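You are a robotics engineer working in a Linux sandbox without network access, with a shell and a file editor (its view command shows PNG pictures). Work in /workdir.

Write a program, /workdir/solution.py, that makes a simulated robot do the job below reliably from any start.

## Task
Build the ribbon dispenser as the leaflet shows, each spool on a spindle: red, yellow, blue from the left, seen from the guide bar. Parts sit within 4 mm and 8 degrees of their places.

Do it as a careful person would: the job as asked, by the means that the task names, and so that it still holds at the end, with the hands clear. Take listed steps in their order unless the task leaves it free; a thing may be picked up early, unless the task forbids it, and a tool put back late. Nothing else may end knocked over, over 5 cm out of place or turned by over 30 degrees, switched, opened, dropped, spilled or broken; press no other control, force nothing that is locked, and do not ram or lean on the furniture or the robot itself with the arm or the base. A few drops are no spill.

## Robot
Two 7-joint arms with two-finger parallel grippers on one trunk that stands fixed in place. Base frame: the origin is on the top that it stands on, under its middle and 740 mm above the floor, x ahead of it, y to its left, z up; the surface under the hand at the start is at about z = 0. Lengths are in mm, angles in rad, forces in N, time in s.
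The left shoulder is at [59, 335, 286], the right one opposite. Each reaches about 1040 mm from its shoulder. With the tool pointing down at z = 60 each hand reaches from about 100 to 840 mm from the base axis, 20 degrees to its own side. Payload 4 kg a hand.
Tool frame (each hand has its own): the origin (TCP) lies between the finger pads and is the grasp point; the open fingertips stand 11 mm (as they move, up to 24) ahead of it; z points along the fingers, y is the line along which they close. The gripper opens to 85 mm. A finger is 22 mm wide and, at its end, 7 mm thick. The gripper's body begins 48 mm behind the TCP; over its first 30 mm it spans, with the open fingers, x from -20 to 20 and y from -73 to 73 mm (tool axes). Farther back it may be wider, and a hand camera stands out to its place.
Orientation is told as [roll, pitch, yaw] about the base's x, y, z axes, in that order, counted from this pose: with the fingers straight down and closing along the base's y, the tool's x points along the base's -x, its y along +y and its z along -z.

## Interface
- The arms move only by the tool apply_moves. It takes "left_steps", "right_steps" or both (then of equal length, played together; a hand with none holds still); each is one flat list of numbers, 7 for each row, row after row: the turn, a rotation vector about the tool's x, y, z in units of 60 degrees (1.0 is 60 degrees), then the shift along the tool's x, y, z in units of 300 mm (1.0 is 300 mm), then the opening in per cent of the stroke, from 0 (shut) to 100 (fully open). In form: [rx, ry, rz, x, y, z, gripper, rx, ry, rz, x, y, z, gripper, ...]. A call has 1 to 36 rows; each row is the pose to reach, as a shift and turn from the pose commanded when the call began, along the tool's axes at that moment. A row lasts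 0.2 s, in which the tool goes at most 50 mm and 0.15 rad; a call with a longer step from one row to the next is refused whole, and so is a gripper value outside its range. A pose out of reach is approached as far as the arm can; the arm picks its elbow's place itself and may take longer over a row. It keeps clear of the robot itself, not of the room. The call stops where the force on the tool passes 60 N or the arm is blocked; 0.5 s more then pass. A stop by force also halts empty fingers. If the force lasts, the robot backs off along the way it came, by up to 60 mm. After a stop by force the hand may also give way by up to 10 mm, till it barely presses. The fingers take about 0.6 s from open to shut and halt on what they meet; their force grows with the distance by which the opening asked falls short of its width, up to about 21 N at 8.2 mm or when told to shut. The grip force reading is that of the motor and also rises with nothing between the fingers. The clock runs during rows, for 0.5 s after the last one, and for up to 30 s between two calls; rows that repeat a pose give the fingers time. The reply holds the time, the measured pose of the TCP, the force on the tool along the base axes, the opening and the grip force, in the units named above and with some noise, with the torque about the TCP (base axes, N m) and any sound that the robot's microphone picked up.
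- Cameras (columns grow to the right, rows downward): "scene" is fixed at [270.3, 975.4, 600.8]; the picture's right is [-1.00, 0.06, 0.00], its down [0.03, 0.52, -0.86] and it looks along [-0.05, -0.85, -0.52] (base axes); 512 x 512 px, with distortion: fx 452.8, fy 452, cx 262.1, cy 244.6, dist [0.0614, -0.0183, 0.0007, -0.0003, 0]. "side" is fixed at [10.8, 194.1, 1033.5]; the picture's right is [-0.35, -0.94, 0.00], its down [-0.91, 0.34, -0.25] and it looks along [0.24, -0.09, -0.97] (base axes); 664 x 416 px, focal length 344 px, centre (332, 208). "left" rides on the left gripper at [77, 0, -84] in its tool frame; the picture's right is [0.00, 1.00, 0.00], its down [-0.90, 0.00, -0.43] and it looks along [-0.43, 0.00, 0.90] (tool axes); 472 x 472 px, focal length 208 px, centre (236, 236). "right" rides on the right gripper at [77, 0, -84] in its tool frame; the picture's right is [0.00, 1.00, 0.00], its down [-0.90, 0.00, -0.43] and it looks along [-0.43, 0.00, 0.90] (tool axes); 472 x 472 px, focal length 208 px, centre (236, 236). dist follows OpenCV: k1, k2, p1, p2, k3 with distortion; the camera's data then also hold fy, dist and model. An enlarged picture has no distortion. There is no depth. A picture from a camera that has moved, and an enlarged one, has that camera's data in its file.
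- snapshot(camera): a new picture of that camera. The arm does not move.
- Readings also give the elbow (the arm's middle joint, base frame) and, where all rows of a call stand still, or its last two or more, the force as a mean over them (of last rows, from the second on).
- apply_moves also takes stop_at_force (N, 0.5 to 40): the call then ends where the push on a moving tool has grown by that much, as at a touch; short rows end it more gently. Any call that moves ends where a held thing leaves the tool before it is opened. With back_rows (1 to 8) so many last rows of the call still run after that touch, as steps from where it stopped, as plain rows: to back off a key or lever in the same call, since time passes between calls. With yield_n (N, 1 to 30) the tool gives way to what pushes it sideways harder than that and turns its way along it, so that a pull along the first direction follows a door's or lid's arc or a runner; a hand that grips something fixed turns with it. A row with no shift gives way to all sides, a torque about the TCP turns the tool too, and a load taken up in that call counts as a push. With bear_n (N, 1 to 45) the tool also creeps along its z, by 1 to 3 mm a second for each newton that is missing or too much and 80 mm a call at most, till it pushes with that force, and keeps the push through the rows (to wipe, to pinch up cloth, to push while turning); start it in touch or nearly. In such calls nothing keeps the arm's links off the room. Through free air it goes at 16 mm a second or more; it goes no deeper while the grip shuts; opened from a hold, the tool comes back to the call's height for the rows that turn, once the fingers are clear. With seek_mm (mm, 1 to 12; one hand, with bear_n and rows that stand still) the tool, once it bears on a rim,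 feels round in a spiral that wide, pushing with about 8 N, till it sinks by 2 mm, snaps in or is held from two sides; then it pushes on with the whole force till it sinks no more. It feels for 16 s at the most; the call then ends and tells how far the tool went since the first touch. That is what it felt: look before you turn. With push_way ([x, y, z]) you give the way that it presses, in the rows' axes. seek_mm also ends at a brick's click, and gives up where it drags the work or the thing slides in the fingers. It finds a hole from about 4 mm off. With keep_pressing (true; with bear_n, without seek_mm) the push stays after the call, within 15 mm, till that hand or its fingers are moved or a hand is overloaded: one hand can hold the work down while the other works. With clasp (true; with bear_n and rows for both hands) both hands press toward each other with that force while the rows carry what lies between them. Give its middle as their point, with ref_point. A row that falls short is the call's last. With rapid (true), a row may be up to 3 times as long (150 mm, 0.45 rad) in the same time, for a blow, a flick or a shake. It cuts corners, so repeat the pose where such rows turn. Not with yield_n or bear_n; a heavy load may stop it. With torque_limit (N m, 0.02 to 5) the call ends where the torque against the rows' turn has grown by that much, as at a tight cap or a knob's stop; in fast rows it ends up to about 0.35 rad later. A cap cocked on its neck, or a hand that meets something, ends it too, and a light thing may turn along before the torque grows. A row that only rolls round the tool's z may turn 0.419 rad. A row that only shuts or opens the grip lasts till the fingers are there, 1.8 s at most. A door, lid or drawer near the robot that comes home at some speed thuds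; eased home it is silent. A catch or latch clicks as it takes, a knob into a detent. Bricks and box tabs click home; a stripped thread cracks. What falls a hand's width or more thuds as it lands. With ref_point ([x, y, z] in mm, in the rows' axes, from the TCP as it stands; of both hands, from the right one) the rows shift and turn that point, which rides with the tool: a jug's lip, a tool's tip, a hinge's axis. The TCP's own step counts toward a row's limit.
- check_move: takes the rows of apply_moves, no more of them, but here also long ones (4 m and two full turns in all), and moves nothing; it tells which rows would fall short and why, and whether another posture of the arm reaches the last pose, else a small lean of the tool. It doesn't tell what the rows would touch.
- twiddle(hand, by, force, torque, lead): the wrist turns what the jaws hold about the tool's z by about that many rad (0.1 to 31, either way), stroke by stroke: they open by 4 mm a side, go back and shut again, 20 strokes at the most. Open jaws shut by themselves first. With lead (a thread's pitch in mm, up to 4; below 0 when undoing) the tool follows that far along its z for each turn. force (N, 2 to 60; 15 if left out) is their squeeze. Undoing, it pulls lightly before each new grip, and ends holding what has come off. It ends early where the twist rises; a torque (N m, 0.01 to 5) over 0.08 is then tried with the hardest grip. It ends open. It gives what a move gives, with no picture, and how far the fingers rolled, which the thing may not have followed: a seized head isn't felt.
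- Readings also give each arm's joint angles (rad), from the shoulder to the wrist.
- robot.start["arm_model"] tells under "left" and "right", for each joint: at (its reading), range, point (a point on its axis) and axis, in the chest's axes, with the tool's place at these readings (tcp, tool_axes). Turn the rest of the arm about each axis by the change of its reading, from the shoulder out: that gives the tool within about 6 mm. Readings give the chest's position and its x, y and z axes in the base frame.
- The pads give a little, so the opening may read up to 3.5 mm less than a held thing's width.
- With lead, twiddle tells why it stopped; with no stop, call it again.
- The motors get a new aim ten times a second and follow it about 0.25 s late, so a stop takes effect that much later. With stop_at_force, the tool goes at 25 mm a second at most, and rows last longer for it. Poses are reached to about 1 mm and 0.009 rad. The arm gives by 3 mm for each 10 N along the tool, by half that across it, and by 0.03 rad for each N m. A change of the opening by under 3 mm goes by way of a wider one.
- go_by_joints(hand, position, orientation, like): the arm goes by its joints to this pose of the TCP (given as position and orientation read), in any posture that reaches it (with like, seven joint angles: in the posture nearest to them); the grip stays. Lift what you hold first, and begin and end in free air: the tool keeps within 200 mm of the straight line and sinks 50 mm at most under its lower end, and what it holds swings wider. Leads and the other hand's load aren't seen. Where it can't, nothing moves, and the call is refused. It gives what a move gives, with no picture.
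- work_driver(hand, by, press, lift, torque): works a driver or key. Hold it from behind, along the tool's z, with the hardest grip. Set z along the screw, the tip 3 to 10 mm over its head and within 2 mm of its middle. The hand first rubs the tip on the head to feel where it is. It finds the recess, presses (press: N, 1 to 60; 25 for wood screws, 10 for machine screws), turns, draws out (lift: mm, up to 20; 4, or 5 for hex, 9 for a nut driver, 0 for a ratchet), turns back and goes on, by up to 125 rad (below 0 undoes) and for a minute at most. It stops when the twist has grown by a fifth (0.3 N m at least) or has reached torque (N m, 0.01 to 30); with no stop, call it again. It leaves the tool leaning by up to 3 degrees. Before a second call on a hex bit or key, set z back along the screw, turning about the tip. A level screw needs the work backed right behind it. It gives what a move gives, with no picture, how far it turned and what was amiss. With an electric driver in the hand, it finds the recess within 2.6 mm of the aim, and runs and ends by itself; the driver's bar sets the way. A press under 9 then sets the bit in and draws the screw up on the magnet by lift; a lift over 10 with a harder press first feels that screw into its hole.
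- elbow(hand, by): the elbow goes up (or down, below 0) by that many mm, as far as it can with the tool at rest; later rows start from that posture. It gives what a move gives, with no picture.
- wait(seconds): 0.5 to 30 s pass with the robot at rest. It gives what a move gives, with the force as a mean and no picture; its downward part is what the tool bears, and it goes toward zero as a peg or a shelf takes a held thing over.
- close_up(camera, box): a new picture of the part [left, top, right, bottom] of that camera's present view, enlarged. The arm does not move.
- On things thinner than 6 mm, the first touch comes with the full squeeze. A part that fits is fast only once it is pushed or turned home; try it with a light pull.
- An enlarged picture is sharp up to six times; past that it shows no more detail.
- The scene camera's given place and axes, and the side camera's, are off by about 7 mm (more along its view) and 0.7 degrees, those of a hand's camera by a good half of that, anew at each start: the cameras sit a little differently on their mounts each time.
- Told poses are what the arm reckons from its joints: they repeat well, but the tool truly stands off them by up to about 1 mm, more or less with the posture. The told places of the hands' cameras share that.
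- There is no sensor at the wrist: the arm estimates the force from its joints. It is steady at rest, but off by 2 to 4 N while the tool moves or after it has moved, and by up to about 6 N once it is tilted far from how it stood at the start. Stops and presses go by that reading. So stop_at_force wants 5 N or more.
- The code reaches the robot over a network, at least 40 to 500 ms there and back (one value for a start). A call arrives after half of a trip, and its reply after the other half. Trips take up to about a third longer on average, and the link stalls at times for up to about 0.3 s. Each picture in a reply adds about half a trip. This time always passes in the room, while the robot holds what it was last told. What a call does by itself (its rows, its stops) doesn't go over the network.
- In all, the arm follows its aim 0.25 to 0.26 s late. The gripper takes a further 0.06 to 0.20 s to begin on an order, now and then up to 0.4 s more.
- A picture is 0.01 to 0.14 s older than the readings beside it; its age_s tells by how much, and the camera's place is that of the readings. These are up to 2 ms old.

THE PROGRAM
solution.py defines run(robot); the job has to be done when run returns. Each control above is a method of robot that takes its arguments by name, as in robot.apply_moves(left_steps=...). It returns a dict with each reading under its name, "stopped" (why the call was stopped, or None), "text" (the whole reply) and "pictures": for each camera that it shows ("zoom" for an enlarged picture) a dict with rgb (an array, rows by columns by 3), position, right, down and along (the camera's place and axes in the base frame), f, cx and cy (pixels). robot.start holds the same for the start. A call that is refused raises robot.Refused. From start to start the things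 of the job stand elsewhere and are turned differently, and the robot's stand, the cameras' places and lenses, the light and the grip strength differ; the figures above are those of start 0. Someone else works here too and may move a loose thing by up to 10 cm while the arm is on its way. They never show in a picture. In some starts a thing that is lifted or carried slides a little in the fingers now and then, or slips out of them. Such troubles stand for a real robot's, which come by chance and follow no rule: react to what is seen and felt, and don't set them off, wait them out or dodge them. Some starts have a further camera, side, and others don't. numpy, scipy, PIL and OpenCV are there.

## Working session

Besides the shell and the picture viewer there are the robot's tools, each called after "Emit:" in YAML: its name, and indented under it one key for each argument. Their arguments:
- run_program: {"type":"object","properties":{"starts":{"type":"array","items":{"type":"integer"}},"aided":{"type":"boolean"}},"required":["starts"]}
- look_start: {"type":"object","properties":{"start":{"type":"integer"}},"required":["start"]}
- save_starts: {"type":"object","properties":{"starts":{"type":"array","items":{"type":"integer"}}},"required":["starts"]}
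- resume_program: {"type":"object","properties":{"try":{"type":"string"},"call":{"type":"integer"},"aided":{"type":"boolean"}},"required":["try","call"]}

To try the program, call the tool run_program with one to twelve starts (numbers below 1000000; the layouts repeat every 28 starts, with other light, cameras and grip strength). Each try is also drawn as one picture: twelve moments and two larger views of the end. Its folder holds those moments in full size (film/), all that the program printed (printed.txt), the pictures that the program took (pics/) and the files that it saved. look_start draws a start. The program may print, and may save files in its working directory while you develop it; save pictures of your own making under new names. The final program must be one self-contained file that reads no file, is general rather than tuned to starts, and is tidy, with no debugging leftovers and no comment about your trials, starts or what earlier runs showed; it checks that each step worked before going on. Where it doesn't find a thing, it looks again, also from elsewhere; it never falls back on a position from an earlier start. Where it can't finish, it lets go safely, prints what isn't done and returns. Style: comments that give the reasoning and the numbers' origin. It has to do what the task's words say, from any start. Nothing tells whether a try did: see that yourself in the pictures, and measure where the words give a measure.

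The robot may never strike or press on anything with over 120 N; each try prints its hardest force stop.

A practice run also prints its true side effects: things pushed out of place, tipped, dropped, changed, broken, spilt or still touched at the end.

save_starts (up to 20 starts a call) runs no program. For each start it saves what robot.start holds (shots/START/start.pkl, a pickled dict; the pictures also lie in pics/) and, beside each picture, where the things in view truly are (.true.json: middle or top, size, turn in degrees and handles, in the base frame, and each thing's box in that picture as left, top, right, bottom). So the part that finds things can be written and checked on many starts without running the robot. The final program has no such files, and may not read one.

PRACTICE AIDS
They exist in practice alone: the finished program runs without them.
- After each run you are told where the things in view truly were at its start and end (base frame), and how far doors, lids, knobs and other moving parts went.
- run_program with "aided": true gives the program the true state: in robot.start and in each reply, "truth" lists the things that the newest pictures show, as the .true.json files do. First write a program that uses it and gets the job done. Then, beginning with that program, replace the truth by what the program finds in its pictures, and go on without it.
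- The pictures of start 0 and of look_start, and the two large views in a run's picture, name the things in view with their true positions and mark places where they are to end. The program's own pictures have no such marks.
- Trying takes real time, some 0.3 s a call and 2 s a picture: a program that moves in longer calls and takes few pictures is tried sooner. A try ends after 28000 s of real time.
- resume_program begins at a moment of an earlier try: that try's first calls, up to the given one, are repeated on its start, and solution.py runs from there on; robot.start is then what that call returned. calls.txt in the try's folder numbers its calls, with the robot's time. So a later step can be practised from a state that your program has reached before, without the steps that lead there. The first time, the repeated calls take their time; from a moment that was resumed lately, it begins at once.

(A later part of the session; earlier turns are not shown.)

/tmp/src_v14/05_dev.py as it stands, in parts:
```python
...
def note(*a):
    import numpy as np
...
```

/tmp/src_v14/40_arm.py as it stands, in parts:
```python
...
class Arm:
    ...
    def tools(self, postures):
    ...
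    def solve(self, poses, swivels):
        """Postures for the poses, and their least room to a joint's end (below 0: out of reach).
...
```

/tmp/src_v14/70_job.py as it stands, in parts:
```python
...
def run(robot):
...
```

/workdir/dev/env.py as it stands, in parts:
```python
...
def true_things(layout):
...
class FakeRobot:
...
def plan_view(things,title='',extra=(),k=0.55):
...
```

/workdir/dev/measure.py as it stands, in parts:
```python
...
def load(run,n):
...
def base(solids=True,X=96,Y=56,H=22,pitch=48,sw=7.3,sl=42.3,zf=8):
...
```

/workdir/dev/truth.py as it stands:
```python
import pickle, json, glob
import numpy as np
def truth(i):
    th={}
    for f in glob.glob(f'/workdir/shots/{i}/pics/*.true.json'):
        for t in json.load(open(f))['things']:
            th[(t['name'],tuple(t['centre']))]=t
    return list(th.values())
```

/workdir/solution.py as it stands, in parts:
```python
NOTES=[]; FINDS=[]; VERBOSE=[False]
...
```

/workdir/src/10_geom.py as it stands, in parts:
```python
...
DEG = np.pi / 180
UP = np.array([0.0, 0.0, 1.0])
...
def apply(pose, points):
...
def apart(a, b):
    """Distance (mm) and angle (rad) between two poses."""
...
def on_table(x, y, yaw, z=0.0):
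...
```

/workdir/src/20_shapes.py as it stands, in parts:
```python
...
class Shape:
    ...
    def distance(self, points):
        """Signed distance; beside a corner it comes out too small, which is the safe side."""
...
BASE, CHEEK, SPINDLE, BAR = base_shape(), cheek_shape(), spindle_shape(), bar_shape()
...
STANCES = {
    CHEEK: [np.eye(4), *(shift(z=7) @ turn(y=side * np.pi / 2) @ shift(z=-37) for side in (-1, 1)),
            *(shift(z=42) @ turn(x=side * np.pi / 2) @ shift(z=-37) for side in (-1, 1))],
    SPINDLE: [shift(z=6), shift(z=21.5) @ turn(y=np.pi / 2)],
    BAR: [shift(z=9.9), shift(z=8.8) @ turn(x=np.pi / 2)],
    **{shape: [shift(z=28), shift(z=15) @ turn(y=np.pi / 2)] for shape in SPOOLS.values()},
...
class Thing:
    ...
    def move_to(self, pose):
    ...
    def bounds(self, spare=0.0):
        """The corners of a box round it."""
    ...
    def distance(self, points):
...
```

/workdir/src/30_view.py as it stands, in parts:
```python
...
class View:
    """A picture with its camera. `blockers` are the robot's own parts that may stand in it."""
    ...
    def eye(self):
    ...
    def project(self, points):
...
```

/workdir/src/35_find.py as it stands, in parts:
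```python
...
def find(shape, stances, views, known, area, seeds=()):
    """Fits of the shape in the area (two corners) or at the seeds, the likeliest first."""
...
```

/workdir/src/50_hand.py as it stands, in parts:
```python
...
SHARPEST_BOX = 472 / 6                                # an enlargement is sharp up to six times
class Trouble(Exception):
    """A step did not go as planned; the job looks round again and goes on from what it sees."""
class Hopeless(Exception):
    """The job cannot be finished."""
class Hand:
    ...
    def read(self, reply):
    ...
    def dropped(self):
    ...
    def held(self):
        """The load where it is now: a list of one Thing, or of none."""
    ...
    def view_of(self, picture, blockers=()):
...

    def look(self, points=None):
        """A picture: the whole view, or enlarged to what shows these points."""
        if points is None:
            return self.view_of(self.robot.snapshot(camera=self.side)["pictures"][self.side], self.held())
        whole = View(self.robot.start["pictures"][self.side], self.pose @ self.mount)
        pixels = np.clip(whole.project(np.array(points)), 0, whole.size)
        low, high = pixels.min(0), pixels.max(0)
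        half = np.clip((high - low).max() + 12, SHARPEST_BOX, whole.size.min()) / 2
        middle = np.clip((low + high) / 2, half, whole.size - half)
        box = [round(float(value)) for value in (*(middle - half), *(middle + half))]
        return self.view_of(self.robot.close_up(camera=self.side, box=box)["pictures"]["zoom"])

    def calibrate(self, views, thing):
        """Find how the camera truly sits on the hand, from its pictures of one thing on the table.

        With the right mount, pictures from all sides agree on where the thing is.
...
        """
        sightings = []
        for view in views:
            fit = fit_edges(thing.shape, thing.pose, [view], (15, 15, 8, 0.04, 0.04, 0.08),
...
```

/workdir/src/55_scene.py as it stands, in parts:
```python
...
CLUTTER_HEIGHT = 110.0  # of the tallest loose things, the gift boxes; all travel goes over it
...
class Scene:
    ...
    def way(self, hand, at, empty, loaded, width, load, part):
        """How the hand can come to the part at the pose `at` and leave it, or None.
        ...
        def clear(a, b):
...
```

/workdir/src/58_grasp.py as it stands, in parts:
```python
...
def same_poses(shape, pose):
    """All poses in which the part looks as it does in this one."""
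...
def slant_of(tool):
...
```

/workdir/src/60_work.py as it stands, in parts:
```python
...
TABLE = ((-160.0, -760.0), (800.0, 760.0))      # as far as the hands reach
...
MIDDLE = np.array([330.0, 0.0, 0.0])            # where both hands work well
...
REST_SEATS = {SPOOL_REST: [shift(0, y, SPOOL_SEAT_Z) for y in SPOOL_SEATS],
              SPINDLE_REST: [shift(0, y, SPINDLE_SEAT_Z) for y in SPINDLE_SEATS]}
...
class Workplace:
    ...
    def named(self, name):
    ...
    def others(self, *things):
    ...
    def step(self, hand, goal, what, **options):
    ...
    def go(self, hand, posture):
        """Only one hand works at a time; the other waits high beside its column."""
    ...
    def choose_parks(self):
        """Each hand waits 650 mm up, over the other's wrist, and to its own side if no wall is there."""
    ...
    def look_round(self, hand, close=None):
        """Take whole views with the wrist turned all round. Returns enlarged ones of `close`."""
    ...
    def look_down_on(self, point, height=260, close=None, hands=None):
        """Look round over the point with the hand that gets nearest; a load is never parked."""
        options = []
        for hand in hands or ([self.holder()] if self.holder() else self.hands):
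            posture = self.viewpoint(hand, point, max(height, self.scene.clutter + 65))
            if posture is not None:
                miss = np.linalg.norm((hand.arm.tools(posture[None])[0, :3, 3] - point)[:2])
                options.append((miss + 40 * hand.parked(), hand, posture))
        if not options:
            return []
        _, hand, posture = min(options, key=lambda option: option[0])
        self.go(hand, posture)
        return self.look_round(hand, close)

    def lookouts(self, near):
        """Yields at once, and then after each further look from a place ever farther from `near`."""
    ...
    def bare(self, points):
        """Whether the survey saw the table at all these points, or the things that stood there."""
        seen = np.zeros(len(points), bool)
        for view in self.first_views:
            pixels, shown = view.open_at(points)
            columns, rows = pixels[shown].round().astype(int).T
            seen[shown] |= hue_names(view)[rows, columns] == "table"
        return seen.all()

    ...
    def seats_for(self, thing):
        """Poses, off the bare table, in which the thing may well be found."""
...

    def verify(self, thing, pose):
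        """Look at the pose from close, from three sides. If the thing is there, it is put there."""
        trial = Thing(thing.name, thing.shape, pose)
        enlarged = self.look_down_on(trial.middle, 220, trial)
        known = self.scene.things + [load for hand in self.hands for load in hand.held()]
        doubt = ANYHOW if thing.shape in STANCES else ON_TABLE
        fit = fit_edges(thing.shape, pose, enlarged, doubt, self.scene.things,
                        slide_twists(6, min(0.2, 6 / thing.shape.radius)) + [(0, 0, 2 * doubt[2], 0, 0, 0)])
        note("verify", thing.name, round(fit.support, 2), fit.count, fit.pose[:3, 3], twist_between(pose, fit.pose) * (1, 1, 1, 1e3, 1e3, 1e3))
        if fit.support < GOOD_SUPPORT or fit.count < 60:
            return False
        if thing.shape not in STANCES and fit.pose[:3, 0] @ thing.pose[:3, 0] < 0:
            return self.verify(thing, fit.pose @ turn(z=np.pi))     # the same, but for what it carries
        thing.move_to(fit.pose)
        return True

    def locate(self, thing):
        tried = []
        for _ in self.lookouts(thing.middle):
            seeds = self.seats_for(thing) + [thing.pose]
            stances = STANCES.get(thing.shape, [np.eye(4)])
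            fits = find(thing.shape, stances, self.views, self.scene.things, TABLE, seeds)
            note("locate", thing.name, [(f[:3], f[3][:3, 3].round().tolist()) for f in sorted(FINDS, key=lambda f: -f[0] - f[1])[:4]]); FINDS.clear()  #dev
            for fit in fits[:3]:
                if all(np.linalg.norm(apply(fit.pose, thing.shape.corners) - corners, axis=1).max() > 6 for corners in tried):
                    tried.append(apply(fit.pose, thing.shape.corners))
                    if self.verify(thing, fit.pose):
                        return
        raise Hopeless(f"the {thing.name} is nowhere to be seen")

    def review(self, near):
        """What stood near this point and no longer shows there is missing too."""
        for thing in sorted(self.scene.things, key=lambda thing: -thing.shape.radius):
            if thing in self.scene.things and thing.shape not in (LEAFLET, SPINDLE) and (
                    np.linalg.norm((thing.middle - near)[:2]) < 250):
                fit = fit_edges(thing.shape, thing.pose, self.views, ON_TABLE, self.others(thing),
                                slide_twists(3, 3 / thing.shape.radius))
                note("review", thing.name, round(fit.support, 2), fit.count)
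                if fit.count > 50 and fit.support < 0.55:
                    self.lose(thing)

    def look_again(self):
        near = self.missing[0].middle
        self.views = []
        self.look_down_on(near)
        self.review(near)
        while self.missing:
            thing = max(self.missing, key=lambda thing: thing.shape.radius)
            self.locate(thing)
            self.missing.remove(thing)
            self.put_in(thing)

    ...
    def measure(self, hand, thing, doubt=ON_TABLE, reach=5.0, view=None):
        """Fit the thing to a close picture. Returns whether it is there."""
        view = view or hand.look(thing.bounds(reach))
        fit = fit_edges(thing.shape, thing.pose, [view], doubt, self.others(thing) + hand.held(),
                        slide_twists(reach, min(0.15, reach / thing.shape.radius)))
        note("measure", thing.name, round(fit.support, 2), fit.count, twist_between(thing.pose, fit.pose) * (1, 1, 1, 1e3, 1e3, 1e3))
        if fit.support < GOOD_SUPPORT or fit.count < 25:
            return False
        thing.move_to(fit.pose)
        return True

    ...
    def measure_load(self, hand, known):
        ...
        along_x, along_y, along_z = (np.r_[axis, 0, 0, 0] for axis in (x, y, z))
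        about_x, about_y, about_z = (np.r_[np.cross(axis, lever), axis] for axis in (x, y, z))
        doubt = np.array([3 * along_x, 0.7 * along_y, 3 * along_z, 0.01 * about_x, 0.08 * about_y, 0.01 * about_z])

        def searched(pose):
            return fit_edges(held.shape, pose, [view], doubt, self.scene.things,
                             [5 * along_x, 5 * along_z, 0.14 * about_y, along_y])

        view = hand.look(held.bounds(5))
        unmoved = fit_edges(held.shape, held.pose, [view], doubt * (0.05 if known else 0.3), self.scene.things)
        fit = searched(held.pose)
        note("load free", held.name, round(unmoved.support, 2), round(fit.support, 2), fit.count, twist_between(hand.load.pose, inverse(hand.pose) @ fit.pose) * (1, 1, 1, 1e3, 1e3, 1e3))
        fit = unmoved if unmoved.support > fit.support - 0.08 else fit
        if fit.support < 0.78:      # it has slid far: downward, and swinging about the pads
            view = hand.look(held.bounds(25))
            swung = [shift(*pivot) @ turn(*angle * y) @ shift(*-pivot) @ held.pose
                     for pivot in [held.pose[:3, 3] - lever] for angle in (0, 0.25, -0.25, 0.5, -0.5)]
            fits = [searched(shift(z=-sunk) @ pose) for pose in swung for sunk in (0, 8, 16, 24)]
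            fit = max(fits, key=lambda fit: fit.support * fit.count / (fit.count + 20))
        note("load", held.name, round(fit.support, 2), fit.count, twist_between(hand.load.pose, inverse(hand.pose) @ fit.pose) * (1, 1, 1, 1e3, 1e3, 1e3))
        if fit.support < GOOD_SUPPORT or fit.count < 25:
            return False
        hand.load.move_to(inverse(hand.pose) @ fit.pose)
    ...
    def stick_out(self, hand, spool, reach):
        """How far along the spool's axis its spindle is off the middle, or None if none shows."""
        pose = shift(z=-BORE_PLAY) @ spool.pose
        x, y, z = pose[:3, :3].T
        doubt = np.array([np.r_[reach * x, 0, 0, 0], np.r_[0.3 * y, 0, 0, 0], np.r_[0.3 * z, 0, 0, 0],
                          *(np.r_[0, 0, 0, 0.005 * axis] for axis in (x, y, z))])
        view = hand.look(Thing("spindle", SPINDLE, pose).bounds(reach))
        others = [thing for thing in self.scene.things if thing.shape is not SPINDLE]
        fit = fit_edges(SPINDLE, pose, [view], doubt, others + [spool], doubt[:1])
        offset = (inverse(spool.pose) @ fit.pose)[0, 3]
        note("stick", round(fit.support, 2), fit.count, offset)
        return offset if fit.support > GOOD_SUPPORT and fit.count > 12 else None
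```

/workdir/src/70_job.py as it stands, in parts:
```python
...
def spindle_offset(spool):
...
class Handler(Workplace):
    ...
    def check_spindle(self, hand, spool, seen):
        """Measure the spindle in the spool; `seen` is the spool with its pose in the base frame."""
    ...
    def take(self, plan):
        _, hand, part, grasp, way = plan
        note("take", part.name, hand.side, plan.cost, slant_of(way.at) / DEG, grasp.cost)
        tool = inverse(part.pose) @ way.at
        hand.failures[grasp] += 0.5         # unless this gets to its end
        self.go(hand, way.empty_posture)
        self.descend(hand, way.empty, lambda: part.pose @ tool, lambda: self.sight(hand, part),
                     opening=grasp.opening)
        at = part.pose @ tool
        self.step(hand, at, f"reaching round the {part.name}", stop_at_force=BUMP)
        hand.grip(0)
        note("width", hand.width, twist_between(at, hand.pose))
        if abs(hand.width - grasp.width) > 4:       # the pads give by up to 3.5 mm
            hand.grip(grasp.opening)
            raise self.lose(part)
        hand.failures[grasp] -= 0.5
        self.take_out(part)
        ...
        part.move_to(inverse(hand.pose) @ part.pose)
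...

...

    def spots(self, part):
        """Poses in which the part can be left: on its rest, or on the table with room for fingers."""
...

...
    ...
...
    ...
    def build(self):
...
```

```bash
        yield from self.seats_for(part)
        around = np.mgrid[-1:1:9j, -1:1:9j, 0:1].reshape(3, -1).T
        around = around[np.linalg.norm(around, axis=1) <= 1] * (part.shape.radius + 15)
        places = MIDDLE + np.mgrid[-120:161:40, -360:361:40, 0:1].reshape(3, -1).T
        free = (place for place in sorted(places, key=lambda place: np.linalg.norm(place - MIDDLE))
                if all(thing.distance(place + around + 5 * UP).min() > 15 for thing in self.others(part))
                and self.bare(place + around))
        for place, yaw in itertools.product(itertools.islice(free, 0, 30, 2), np.arange(8) * np.pi / 4):
            yield on_table(*place[:2], yaw) @ STANCES[part.shape][0]

    def set_down(self, hand, way):
        """Leave the load at the way's end. It may hang lower than is known, so touch has the last word."""
        note("set down", hand.load.name, (way.at @ hand.load.pose)[:3, 3])
        spot = way.at @ hand.load.pose
        self.go(hand, way.loaded_posture)
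        hand.way_out = [hand.aim]
        self.measure_load(hand, known=False)
        goal = spot @ inverse(hand.load.pose)
        self.step(hand, shift(*way.loaded[-1]) @ goal, "lining up")
        for corner in [*way.loaded[-2::-1], -0.7 * UP]:
            if hand.move(shift(*corner) @ goal, step=10, stop_at_force=TOUCH):
                break
        if hand.dropped():
            raise Trouble(f"the {hand.load.name} has left the fingers")
        self.let_go(hand, way)

    def miss(self, hand, anchor, seat):
        """By how much the load is off its seat, along the anchor's axes."""
        return (inverse(anchor.pose) @ hand.pose @ hand.load.pose)[:3, 3] - seat[:3, 3]

    def lower(self, hand, seat):
        """Lower the load into its seat in the base, from where it is still free of the rim.

        The clearances are a few tenths of a mm, so where it lands on the rim the hand feels round.
        """
        goal = self.base.pose @ seat @ inverse(hand.load.pose)
        self.step(hand, shift(z=hand.aim[2, 3] - goal[2, 3] - 4) @ goal, "lining up", rest=1)
        why = hand.move(shift(z=-0.7) @ goal, step=5, stop_at_force=TOUCH)
        note("lower", why, self.miss(hand, self.base, seat), hand.force)
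        if not hand.dropped() and self.miss(hand, self.base, seat)[2] > 2.5:
            why = hand.follow([hand.aim] * 2, bear_n=10, seek_mm=3, push_way=(-hand.aim[2, :3]).tolist())
            hand.aim = hand.pose
            hand.way_out.append(shift(z=hand.way_out[-1][2, 3] - hand.aim[2, 3]) @ hand.aim)
            note("seek", why, self.miss(hand, self.base, seat), hand.force)
        if hand.dropped() or self.miss(hand, self.base, seat)[2] > 2.5:
            raise Trouble(f"the {hand.load.name} does not go into its place")

    def thread(self, hand, spool, seat, way):
        """Put the spindle so far into the spool that its weight is in the bore, and let go.

        The spool slides on its rails at a touch, most of all where the spindle lifts it. So the
        spindle goes in a little low, in short stages, with a look at the spool after each.
        """
        start, low = spool.pose, 0.2
        out = start[:3, 0] * np.sign(start[:3, 0] @ way.loaded[0])
        home = start @ frame(seat[:3, :3]) @ inverse(hand.load.pose)

        def pushed():
            return (start[:3, 3] - spool.pose[:3, 3]) @ out

        def to_go():
            return (hand.held()[0].pose[:3, 3] - spool.pose[:3, 3]) @ out

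        self.step(hand, shift(*40 * out - low * UP) @ home, "lining up", rest=1)
        while to_go() > 14:
            before = pushed()
            goal = shift(*(max(to_go() - 9.5, 12) - before) * out - low * UP) @ home
            self.step(hand, goal, "threading", step=3, stop_at_force=TOUCH, rest=2)
            if not self.measure(hand, spool, BASE_DOUBT, 10):
                raise self.lose(spool)
            note("thread", to_go(), pushed(), self.miss(hand, spool, np.eye(4)), hand.force)
            if pushed() > 8:
                raise Trouble(f"the spindle does not go into the {spool.name}")
            low += 0.3 * (pushed() - before > 3)
        spool.riders = [hand.give_up_load()]
        self.put_in(spool.riders[0])
        hand.grip(hand.grasp.release)
        self.step(hand, shift(*(END_HOLD + 3) * out) @ hand.aim, "drawing back", step=10)
        self.push_home(hand, spool, frame(seat[:3, :3]) @ hand.grasp.tool)

    def push_home(self, hand, spool, tool):
        """Push the loose spindle to the middle with shut fingers; `tool` would hold it there."""
        side = np.sign(tool[0, 3])
        hand.grip(0)
        for _ in range(3):
            self.step(hand, spool.pose @ shift(END_HOLD * side) @ tool, "pushing the spindle home",
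                      step=3, stop_at_force=TOUCH, rest=2)
            if not self.measure(hand, spool, BASE_DOUBT, 6):
                raise self.lose(spool)
            if self.check_spindle(hand, spool, spool) * side < 1:
                break
        self.withdraw(hand)


# ----------------------------------------------------------------------------------------------
# The job, in the leaflet's order: four cheeks, the red, yellow and blue spool, the guide bar.
# What to do next follows from where the things are, so after a mishap it simply goes on.
# ----------------------------------------------------------------------------------------------

CHEEK_SEATS = [shift(x, 0, SLOT_FLOOR) for x in SLOT_X]
SEATS = {**{SPOOLS[colour]: shift(x, AXLE_Y, AXLE_Z - BORE_PLAY) for colour, x in BAY_X.items()},
         BAR: shift(0, BAR_Y, BAR_Z)}
# The bar is let go 7 mm deep in the notches, tipped forward: so the hind finger clears the spool.
BAR_RELEASE = shift(0, BAR_Y, 49) @ turn(x=8 * DEG) @ shift(z=9.9)
MOST_OFF, MOST_TILT = 3.0, 6 * DEG      # the task's 4 mm and 8 degrees, less the error of measuring
DETOUR, UNREACHABLE = 10.0, 100.0       # costs of a part that has to be set down on the way, or can't go
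MOST_ACTIONS = 70                       # 23 do the job if nothing goes wrong

Goal = collections.namedtuple("Goal", "anchor seats how")


def sits_at(part, pose):
    """Whether the part is within the tolerances of this pose, or of one that is the same to it."""
    off = np.linalg.norm(part.middle - apply(pose, part.shape.middle))
    if part.shape in ROUND:
        tilt = np.arcsin(min(1.0, np.linalg.norm(np.cross(part.pose[:3, 0], pose[:3, 0]))))
    else:
        tilt = min(apart(part.pose, same)[1] for same in same_poses(part.shape, pose))
    return off < MOST_OFF and tilt < MOST_TILT


class Builder(Handler):
    def __init__(self, robot):
        super().__init__(robot)
        self.free_slots = list(CHEEK_SEATS)
        self.upper_parts = []       # the spools and the bar, in the order in which they go in

    def unplaced(self):
        return [part for part in self.upper_parts
                if part not in self.scene.things or not sits_at(part, self.base.pose @ SEATS[part.shape])]

    def take_stock(self):
        """A cheek in its slot counts as a part of the base from then on."""
        for cheek, seat in itertools.product(self.named("cheek"), self.free_slots):
            if sits_at(cheek, self.base.pose @ seat):
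                self.take_out(cheek)
                self.base.shape = self.base.shape.joined([(CHEEK, seat)])
                self.free_slots = [free for free in self.free_slots if free is not seat]
        self.sort_riders()

    def goal(self, shape):
        if shape is CHEEK:
            return Goal(self.base, self.free_slots, PUT)
        if shape is SPINDLE:
            return Goal(self.unplaced()[0], [np.eye(4)], THREAD)
        return Goal(self.base, [BAR_RELEASE if shape is BAR else SEATS[shape]], PUT)

    def seats_for(self, thing):
        seats = super().seats_for(thing)
        if thing.shape is SPINDLE:
            return seats
        return seats

    def threadings(self, pose):
        """Plans for bringing a spindle into a spool at this pose."""
        return holds(self.scene, self.hands, Thing("spindle", SPINDLE, pose), pose, THREAD)

    def needs_spindle(self, part):
        return part.shape in SPOOLS.values() and not (part.riders and abs(spindle_offset(part)) < CENTRED)

    # ---- planning ----

    def direct_plans(self, parts, goal):
        """(cost, plan, seat) for the parts, shared out over the seats at the least cost in all."""
        targets = [goal.anchor.pose @ seat for seat in goal.seats]
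        plans = [best_plans(self.scene, self.hands, part, targets, goal.how) for part in parts]
        costs = np.array([[DETOUR if plan is None else plan.cost for plan in row] for row in plans])
        pairs = sorted(zip(*linear_sum_assignment(costs)), key=lambda pair: costs[pair])
        return [(costs[row, column], plans[row][column], goal.seats[column]) for row, column in pairs]

    def onward(self, part):
        """A few plans for putting the part in its place, from wherever it may come."""
        anchor, seats, how = self.goal(part.shape)
        return [plan for seat in seats for plan in itertools.islice(
            holds(self.scene, self.hands, part, anchor.pose @ seat, how), 6)]

    def way_to_spot(self, hand, part, grasp, onward):
        """The way to leave the part where one of the onward plans can take it up (None: anywhere)."""
        for spot in self.spots(part):
            way = best_way(self.scene, hand, part, spot, grasp, PUT)
            if way is not None and (onward is None or (
                    any(best_way(self.scene, plan.hand, part, spot, plan.grasp, TAKE) for plan in onward)
                    and (not self.needs_spindle(part) or any(self.threadings(spot))))):
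                return way
        return None

    def choose_front(self):
        """Both long sides of the base are alike, so the front is the one that suits the hands best."""
        def cost_of(parts):
            goal = self.goal(parts[0].shape)
            return sum(cost if plan or any(holds(self.scene, self.hands, parts[0], self.base.pose @ seat, PUT))
                       else UNREACHABLE for cost, plan, seat in self.direct_plans(parts, goal))

        def cost(pose):
            things, self.base.pose = self.scene.things, pose
            total = cost_of(self.named("cheek"))
            self.scene.things = self.others(*self.named("cheek")) + [
                Thing("cheek", CHEEK, pose @ seat) for seat in CHEEK_SEATS]
            total += sum(cost_of([part]) for part in self.upper_parts)
            self.scene.things = things
            note("front", total)
            return total

        self.base.pose = min([self.base.pose @ turn(z=flip) for flip in FLIPS], key=cost)

    # ---- the actions ----

    def fetch(self):
        """Take the part that is due, so that it can go straight to its place if that is possible."""
        parts = self.named("cheek") if self.free_slots else self.unplaced()[:1]
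        if self.needs_spindle(parts[0]):
            spool = parts[0]
            side = np.sign(spindle_offset(spool)) * spool.pose[:3, 0] if spool.riders else np.zeros(3)
            plan = next((plan for plan in self.threadings(spool.pose) if plan.pick.empty[0] @ side >= 0), None)
            if plan is not None and spool.riders:
                return self.centre_spindle(spool, plan)
            if plan is not None:
                threaded = [rider for part in self.upper_parts for rider in part.riders]
                parts = [part for part in self.named("spindle") if part not in threaded]
        if not self.needs_spindle(parts[0]):
            _, plan, seat = self.direct_plans(parts, self.goal(parts[0].shape))[0]
            if plan is not None:
                self.free_slots.sort(key=lambda free: free is not seat)
                return self.take(plan)
        for part in parts:
            onward = self.onward(part)
            for plan in itertools.islice(holds(self.scene, self.hands, part, part.pose, TAKE), 6 * bool(onward)):
                if self.way_to_spot(plan.hand, part, plan.grasp, onward):
                    return self.take(plan)
        raise Hopeless(f"no hand can bring the {parts[0].name} to its place")

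    def centre_spindle(self, spool, plan):
        hand, way = plan.hand, plan.pick
        tool = inverse(spool.pose) @ way.at
        self.go(hand, way.empty_posture)
        self.descend(hand, way.empty, lambda: spool.pose @ tool, lambda: self.sight(hand, spool), opening=0)
        self.push_home(hand, spool, shift(-END_HOLD * np.sign(tool[0, 3])) @ tool)

    def deliver(self, hand):
        """Bring the load to its place; if that can't be done as it is held, set it down."""
        part, grasp = hand.load, hand.grasp.as_held(hand.load)
        anchor, seats, how = self.goal(part.shape)
        ways = (best_way(self.scene, hand, part, anchor.pose @ seat, grasp, how) for seat in seats)
        way = next(filter(None, ways), None) if grasp.plain and not self.needs_spindle(part) else None
        if way is None:
            way = self.way_to_spot(hand, part, grasp, self.onward(part)) or self.way_to_spot(hand, part, grasp, None)
            if way is None:
                raise Hopeless(f"there is no place to set the {part.name} down")
            return self.set_down(hand, way)
        seat = self.bring(hand, anchor, way)
        if how == THREAD:
            return self.thread(hand, anchor, seat, way)
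        if part.riders:
            # The spindle has 0.9 mm of play between the cheeks' ribs, the spool 2 mm between the cheeks.
            offset = self.check_spindle(hand, part, hand.held()[0])
            if self.needs_spindle(part):
                raise Trouble(f"the spindle has shifted in the {part.name}")
            seat = seat @ shift(-np.clip(offset, -1.2, 1.2))
        self.lower(hand, seat)
        self.let_go(hand, way)
        self.confirm(hand, part, seat if part.shape is CHEEK else SEATS[part.shape])

    def confirm(self, hand, part, seat):
        """Look whether the part that was let go shows in its seat."""
        hand.move(hand.aim, rest=1)
        part.move_to(min(same_poses(part.shape, self.base.pose @ seat), key=lambda pose: apart(pose, part.pose)[1]))
        self.base.riders.append(part)
        view = hand.look(np.vstack([part.bounds(8), self.base.bounds()]))
        self.measure(hand, self.base, BASE_DOUBT, view=view)
        fit = fit_edges(part.shape, part.pose, [view], (0.5, 0.5, 0.2, 0.01, 0.01, 0.01), self.others(part))
        note("seated", part.name, round(fit.support, 2), fit.count, twist_between(part.pose, fit.pose) * (1, 1, 1, 1e3, 1e3, 1e3))
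        if fit.support < 0.75:
            raise self.lose(part)
        for hand in self.hands:
            hand.failures.clear()

    def inspect(self):
        """Measure every part from three sides, with the hand clear of the dispenser."""
        views = self.look_down_on(self.base.middle, 220, self.base)
        fit = fit_edges(self.base.shape, self.base.pose, views, BASE_DOUBT, self.others(self.base), slide_twists(5, 0.04))
        note("inspect base", round(fit.support, 2), fit.count)
        if fit.support < GOOD_SUPPORT:
            raise self.lose(self.base)
        self.base.move_to(fit.pose)
        cheeks = [Thing("cheek", CHEEK, self.base.pose @ seat) for seat in CHEEK_SEATS]
        parts = [Thing("base", BASE, self.base.pose), *cheeks, *self.upper_parts]
        for part in parts[1:]:
            pose = part.pose
            fit = fit_edges(part.shape, pose, views, (1.5, 1.5, 1.5, 0.03, 0.03, 0.03),
                            [other for other in parts if other is not part], [(0, 0, 6, 0, 0, 0)])
            part.move_to(fit.pose)
            note("inspect", part.name, round(fit.support, 2), fit.count, twist_between(pose, fit.pose) * (1, 1, 1, 1e3, 1e3, 1e3))
            if part in cheeks and not (fit.support > GOOD_SUPPORT and sits_at(part, pose)):
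                raise Hopeless("a cheek does not sit right in its slot")
            if fit.support < GOOD_SUPPORT:
                raise self.lose(part)

    def recover(self):
        for hand in self.hands:
            if hand.dropped():
                self.missing.append(hand.give_up_load())
            self.withdraw(hand)

    def act(self):
        """Do what comes next. Returns whether the dispenser is finished."""
        self.recover()
        if self.missing:
            self.look_again()
        self.take_stock()
        if self.holder():
            self.deliver(self.holder())
        elif self.free_slots or self.unplaced():
            self.fetch()
        else:
            self.inspect()
            return not self.unplaced()
        return False

    def build(self):
        self.survey()
        self.upper_parts = [self.named(name)[0] for name in [*(f"{colour} spool" for colour in BAY_X), "bar"]]
        self.choose_front()
        for _ in range(MOST_ACTIONS):
            try:
                if self.act():
                    return
            except Trouble as trouble:
                note("TROUBLE", trouble)
                print(f"Trouble: {trouble}.")
        raise Hopeless("too much went wrong")

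    def wind_up(self):
        """Get the hands out from between the things, and leave a load on something firm."""
        with contextlib.suppress(Trouble):
            self.recover()
            if hand := self.holder():
                if way := self.way_to_spot(hand, hand.load, hand.grasp.as_held(hand.load), None):
                    self.set_down(hand, way)
        if hand := self.holder():
            above = hand.aim
            hand.move(shift(z=-above[2, 3]) @ above, stop_at_force=TOUCH)
            hand.give_up_load()
            hand.grip(hand.grasp.release)
            hand.move(above)

    def not_done(self):
        if not self.upper_parts:
            return "nothing is built"
        names = [f"{len(self.free_slots)} of the cheeks"] * bool(self.free_slots)
        names += [f"the {part.name}" for part in self.unplaced()]
        return "not in place: " + (", ".join(names) or "nothing that was seen")


def run(robot):
    builder = Builder(robot)
    try:
        builder.build()
        print("The dispenser is built.")
    except (Trouble, Hopeless) as trouble:
        note("END", trouble)
        builder.wind_up()
        print(f"Not finished, as {trouble}; {builder.not_done()}.")
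E
python3 - <<'E'
p='/workdir/src/10_geom.py'; s=open(p).read()
s=s.replace("import collections\n","import collections\nimport contextlib\nimport copy\n",1)
open(p,'w').write(s)
p='/workdir/src/20_shapes.py'; s=open(p).read()
s=s.replace("ROUND = (SPINDLE, *SPOOLS.values())\n","ROUND = (SPINDLE, *SPOOLS.values())\nCARRIERS = (BASE, SPOOL_REST, SPINDLE_REST)\n")
s=s.replace('''    def move_to(self, pose):
''','''    def family(self):
        return [self, *(thing for rider in self.riders for thing in rider.family())]

    def move_to(self, pose):
''')
open(p,'w').write(s)
p='/workdir/src/50_hand.py'; s=open(p).read()
s=s.replace('''        Returns the thing's pose, or None if too few pictures show it well.
''','''        The thing's pose is corrected too. If too few pictures show it well, nothing changes.
''')
s=s.replace('''        if len(sightings) < 3:
            return None
''','''        if len(sightings) < 3:
            note("calibrate FAILED", self.side)
            return
''')
s=s.replace('''        self.mount, pose = unpack(solved.x)
        return pose
''','''        self.mount, thing.pose = unpack(solved.x)
''')
open(p,'w').write(s)
E
```

```text
(no output)
```

```bash
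cd /workdir; python3 - <<'E'
def sub(p,*pairs):
    s=open(p).read()
    for a,b in pairs:
        assert s.count(a)==1,(p,a,s.count(a))
        s=s.replace(a,b)
    open(p,'w').write(s)
open('/workdir/dev/sub.py','w').write('''def sub(p,*pairs):
    p='/workdir/src/'+p if '/' not in p else p
    s=open(p).read()
    for a,b in pairs:
        assert s.count(a)==1,(p,a,s.count(a))
        s=s.replace(a,b)
    open(p,'w').write(s)
def between(p,a,b,new):
    p='/workdir/src/'+p if '/' not in p else p
    s=open(p).read(); assert s.count(a)==1,(p,a,s.count(a)); i=s.index(a); j=s.index(b,i) if b else len(s)
    open(p,'w').write(s[:i]+new+s[j:])
''')
exec(open('/workdir/dev/sub.py').read())
between('50_hand.py','    def look(self, points=None):','    def calibrate(','''    def look(self, points=None, at_load=False):
        """A picture: the whole view, or enlarged to what shows these points."""
        blockers = [] if at_load else self.held()
        if points is None:
            return self.view_of(self.robot.snapshot(camera=self.side)["pictures"][self.side], blockers)
        whole = View(self.robot.start["pictures"][self.side], self.pose @ self.mount)
        pixels = np.clip(whole.project(np.array(points)), 0, whole.size)
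        low, high = pixels.min(0), pixels.max(0)
        half = np.clip((high - low).max() + 12, SHARPEST_BOX, whole.size.min()) / 2
        middle = np.clip((low + high) / 2, half, whole.size - half)
        box = [round(float(value)) for value in (*(middle - half), *(middle + half))]
        return self.view_of(self.robot.close_up(camera=self.side, box=box)["pictures"]["zoom"], blockers)

''')
sub('60_work.py',
 ('self.others(thing) + hand.held(),','self.others(thing),'),
 ('view = hand.look(held.bounds(5))','view = hand.look(held.bounds(5), at_load=True)'),
 ('view = hand.look(held.bounds(25))','view = hand.look(held.bounds(25), at_load=True)'),
 ('view = hand.look(Thing("spindle", SPINDLE, pose).bounds(reach))','view = hand.look(Thing("spindle", SPINDLE, pose).bounds(reach), at_load=True)'),
 ('''        known = self.scene.things + [load for hand in self.hands for load in hand.held()]
''',''),
 ('''"""Whether the survey saw the table at all these points, or the things that stood there."""''','''"""Whether the survey saw the table at all these points: gift boxes stand about too."""'''),
 ('''        if not options:
            return []
        _, hand, posture = min(options, key=lambda option: option[0])
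        self.go(hand, posture)
        return self.look_round(hand, close)
''','''        for _, hand, posture in sorted(options, key=lambda option: option[0]):
            try:
                self.go(hand, posture)
                return self.look_round(hand, close)
            except Trouble:     # other places will do as well
                if hand.dropped():
                    raise
        return []
'''),
 ('''    def seats_for(self, thing):
        """Poses, off the bare table, in which the thing may well be found."""
''','''    def rest_seats(self, thing):
        """The free seats on the rest that is made for this thing."""
'''),
 ('''    def verify(self''','''    def hiding_places(self, thing):
        """Poses, off the bare table, in which the thing may well be found."""
        return self.rest_seats(thing) + [thing.pose]

    def verify(self'''),
)
between('60_work.py','    def locate(self, thing):','    def review(','''    def locate(self, thing):
        """Look for the thing, first near its last place. Returns whether it was found."""
        tried, stances = [], STANCES.get(thing.shape, [np.eye(4)])
        for _ in self.lookouts(thing.middle):
            fits = find(thing.shape, stances, self.views, self.scene.things, TABLE, self.hiding_places(thing))
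            note("locate", thing.name, [(f[:3], f[3][:3, 3].round().tolist()) for f in sorted(FINDS, key=lambda f: -f[0] - f[1])[:4]]); FINDS.clear()  #dev
            for pose in [fit.pose for fit in fits[:3]] + [thing.pose]:
                corners = apply(pose, thing.shape.corners)
                if all(cdist(corners, before).min(1).max() > 6 for before in tried):
                    tried.append(corners)
                    if self.verify(thing, pose):
                        return True
        return False

''')
sub('60_work.py',('''            self.locate(thing)
''','''            if not self.locate(thing) and thing.shape not in REST_SEATS:
                raise Hopeless(f"the {thing.name} is nowhere to be seen")
'''))
between('70_job.py','    def spots(self, part):','    def set_down(','''    def spots(self, part):
        """Poses in which the part can be left: on its rest, or on the bare table, 20 mm from others."""
        yield from self.rest_seats(part)
        x, y, _ = part.shape.corners.max(0) + 20
        ground = np.mgrid[-x:x:9j, -y:y:9j, 0:1].reshape(3, -1).T
        places = np.mgrid[-140:141:70, -420:421:70].reshape(2, -1).T
        for place, yaw in itertools.product(sorted(places, key=np.linalg.norm), np.arange(8) * np.pi / 4):
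            pose = on_table(*MIDDLE[:2] + place, yaw)
            points = apply(pose, ground)
            if all(thing.distance(points + 5 * UP).min() > 0 for thing in self.others(part)) and self.bare(points):
                yield pose @ STANCES[part.shape][0]

''')
between('70_job.py','    def seats_for(self, thing):','    def threadings(','''    def hiding_places(self, thing):
        seats = self.free_slots if thing.shape is CHEEK else [SEATS[thing.shape]] if thing.shape in SEATS else []
        return super().hiding_places(thing) + [self.base.pose @ seat for seat in seats]

''')
sub('70_job.py',
 ('''        at = part.pose @ tool
        self.step(hand, at, f"reaching''','''        if part.riders and abs(spindle_offset(part) - self.check_spindle(hand, part, part)) > 1:
            raise Trouble(f"the spindle has shifted in the {part.name}")
        at = part.pose @ tool
        self.step(hand, at, f"reaching'''),
 ('goal[2, 3] - 4) @ goal','goal[2, 3]) @ goal'),
 ('''        for hand in self.hands:
            hand.failures.clear()
''','''        hand.failures.clear()
        hand.other.failures.clear()
'''))
E
cat > dev/kin.py <<'E'
# offline planning test: perfect arm, perfect eyes
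exec(open('/workdir/dev/env.py').read())
import io,contextlib
class KHand(Hand):
    def follow(s,poses,opening=None,**o):
        s.opening=s.opening if opening is None else float(opening)
        for p in poses:
            sw=np.arange(-60,61,3)*DEG; q,sl=s.arm.solve(np.tile(p,(len(sw),1,1)),sw)
            s.posture=q[np.abs(q-s.posture).max(1).argmin()]
        s.aim=s.pose=poses[-1]
        s.width=s.opening if s.opening>0 else s.expect
        return None
    def swing(s,posture):
        s.posture=posture; s.aim=s.pose=s.arm.tools(posture[None])[0]; s.legs+=1; return None
    legs=0; expect=0
    def look(s,*a,**k): return None
class KB(Builder):
    def measure(s,*a,**k): return True
    def measure_load(s,*a,**k): return True
    def stick_out(s,*a,**k): return 0.0
    def bare(s,pts): return True
    def take(s,plan):
        plan.hand.expect=plan.grasp.width
        s.out.append('%s%s%.0f(%.1f)'%(plan.part.name[:3],plan.hand.side[0].upper(),slant_of(plan.pick.at)/DEG,plan.cost)); Builder.take(s,plan)
    def set_down(s,hand,way): s.out.append('DOWN%s'%(way.at@hand.load.pose)[:3,3].round()); Builder.set_down(s,hand,way)
    def confirm(s,hand,part,seat):
        part.move_to(min(same_poses(part.shape, s.base.pose @ seat), key=lambda pose: apart(pose, part.pose)[1]))
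    def inspect(s): pass
    def survey(s): pass
def make(k,things=None):
    st=pickle.load(open(f'/workdir/shots/{k}/start.pkl','rb'))
    b=KB(FakeRobot(st)); b.out=[]
    for h in b.hands: h.__class__=KHand
    b.scene.things=things or true_things(k); b.scene.clutter=CLUTTER_HEIGHT; b.base=b.named('base')[0]
    b.scene.fence=np.array([[-1.,0,-75.]]) if FENCE else b.scene.fence
    b.choose_parks()
    for h in b.hands: h.swing(h.park)
    return b
FENCE=False
if __name__=='__main__':
    VERBOSE[0]=False
    for k in map(int,sys.argv[1:]):
        t=time.process_time(); b=make(k); NOTES.clear()
        try: b.build(); r='ok'
        except Hopeless as e: r='HOPELESS '+str(e)
        print(k,r,'%.0fs'%(time.process_time()-t),'legs',sum(h.legs for h in b.hands),[n.split()[-1] for n in NOTES if 'front' in n],*b.out,flush=True)
E
export OMP_NUM_THREADS=1 OPENBLAS_NUM_THREADS=1; (timeout 550 python3 dev/kin.py 0 1 2 3 4 5 6 7 8 9 10 11 12 13 > /tmp/k1.txt 2>&1 &  timeout 550 python3 dev/kin.py 14 15 16 17 18 19 20 21 22 23 24 25 26 27 > /tmp/k2.txt 2>&1; wait); cat /tmp/k1.txt /tmp/k2.txt | uniq -c | cut -c5-330
```

```text
  1 0 ok 59s legs 32 ['5.19', '4.23'] cheL0(0.3) cheL6(0.4) cheR6(0.7) cheR6(0.7) spiL0(0.3) redL0(0.0) spiL0(0.0) yelL0(0.0) spiL0(0.0) bluL0(0.0) barL0(0.8)
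  1 1 HOPELESS no hand can bring the cheek to its place 214s legs 12 ['15.59', '16.34'] cheR0(0.3) cheR0(0.0) cheL0(0.3)
  1 2 ok 241s legs 34 ['9.18', '9.61'] cheR0(0.3) cheR6(0.6) cheR20(1.4) cheR20(1.8) spiR0(1.1) redR13(2.9) spiR0(0.0) yelL0(0.3) spiL12(5.3) bluL6(0.2) barL0(0.8)
  1 14 ok 114s legs 36 ['17.67', '17.81'] cheL0(0.3) cheR0(0.3) cheR0(0.3) cheR0(0.7) spiL0(1.0) redL21(3.2) spiL0(0.2) yelL6(1.0) spiL0(1.6) bluL23(4.9) barR0(1.3)
  1 15 ok 35s legs 31 ['3.91', '4.17'] cheL0(0.3) cheL0(0.0) cheL0(0.1) cheR0(1.0) spiL0(0.3) redL0(0.4) spiL0(0.0) yelL0(0.0) spiL0(0.0) bluL0(0.0) barL0(0.8)
  1 16 ok 56s legs 28 ['4.78', '5.3'] cheR0(0.3) cheR0(0.4) cheR6(0.4) cheR6(0.5) spiR0(0.2) redR0(0.5) spiR0(0.0) yelR0(0.2) spiR0(1.2) bluL12(0.7) barL0(0.8)
```

```bash
cd /workdir; export OMP_NUM_THREADS=1 OPENBLAS_NUM_THREADS=1; pgrep -a python | head; cat > /tmp/prof.py <<'E'
__name__='x'
exec(open('/workdir/dev/kin.py').read())
import cProfile,pstats
VERBOSE[0]=False
b=make(0)
cProfile.run('b.build()','/tmp/p.out')
pstats.Stats('/tmp/p.out').sort_stats('cumtime').print_stats(22)
E
timeout 300 python3 /tmp/prof.py | tail -28 | cut -c1-150
```

```text
   Ordered by: cumulative time
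   List reduced from 417 to 22 due to restriction <22>

   ncalls  tottime  percall  cumtime  percall filename:lineno(function)
        1    0.000    0.000   64.187   64.187 {built-in method builtins.exec}
        1    0.000    0.000   64.187   64.187 <string>:1(<module>)
        1    0.000    0.000   64.187   64.187 /workdir/src/70_job.py:407(build)
      766    0.030    0.000   62.093    0.081 /workdir/src/58_grasp.py:103(best_way)
     1183    0.092    0.000   61.774    0.052 /workdir/src/58_grasp.py:79(way_to)
     1215    0.396    0.000   61.529    0.051 /workdir/src/55_scene.py:74(way)
       21    0.001    0.000   60.457    2.879 /workdir/src/70_job.py:251(direct_plans)
       36    0.012    0.000   60.455    1.679 /workdir/src/58_grasp.py:137(best_plans)
     2875    8.432    0.003   54.850    0.019 /workdir/src/55_scene.py:48(room)
2423/1199    0.002    0.000   33.731    0.028 {built-in method builtins.min}
        1    0.000    0.000   33.699   33.699 /workdir/src/70_job.py:275(choose_front)
        2    0.000    0.000   33.699   16.850 /workdir/src/70_job.py:282(cost)
       10    0.000    0.000   33.698    3.370 /workdir/src/70_job.py:277(cost_of)
       23    0.000    0.000   30.487    1.326 /workdir/src/70_job.py:392(act)
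       11    0.000    0.000   28.303    2.573 /workdir/src/70_job.py:296(fetch)
   242696   26.812    0.000   26.812    0.000 {method 'reduce' of 'numpy.ufunc' objects}
    12397    0.028    0.000   13.741    0.001 /workdir/src/20_shapes.py:264(distance)
    12415    3.516    0.000   13.134    0.001 /workdir/src/20_shapes.py:88(distance)
    70573    0.053    0.000    9.324    0.000 {method 'max' of 'numpy.ndarray' objects}
    54219    0.049    0.000    9.274    0.000 {method 'min' of 'numpy.ndarray' objects}
```

```bash
cd /workdir; python3 - <<'E'
exec(open('/workdir/dev/env.py').read())
ims=[plan_view(true_things(k),str(k),k=0.5) for k in (1,2,3,14)]
cv2.imwrite('/tmp/v.png',np.vstack([np.hstack(ims[:2]),np.hstack(ims[2:])]))
E
```

```text
(no output)
```

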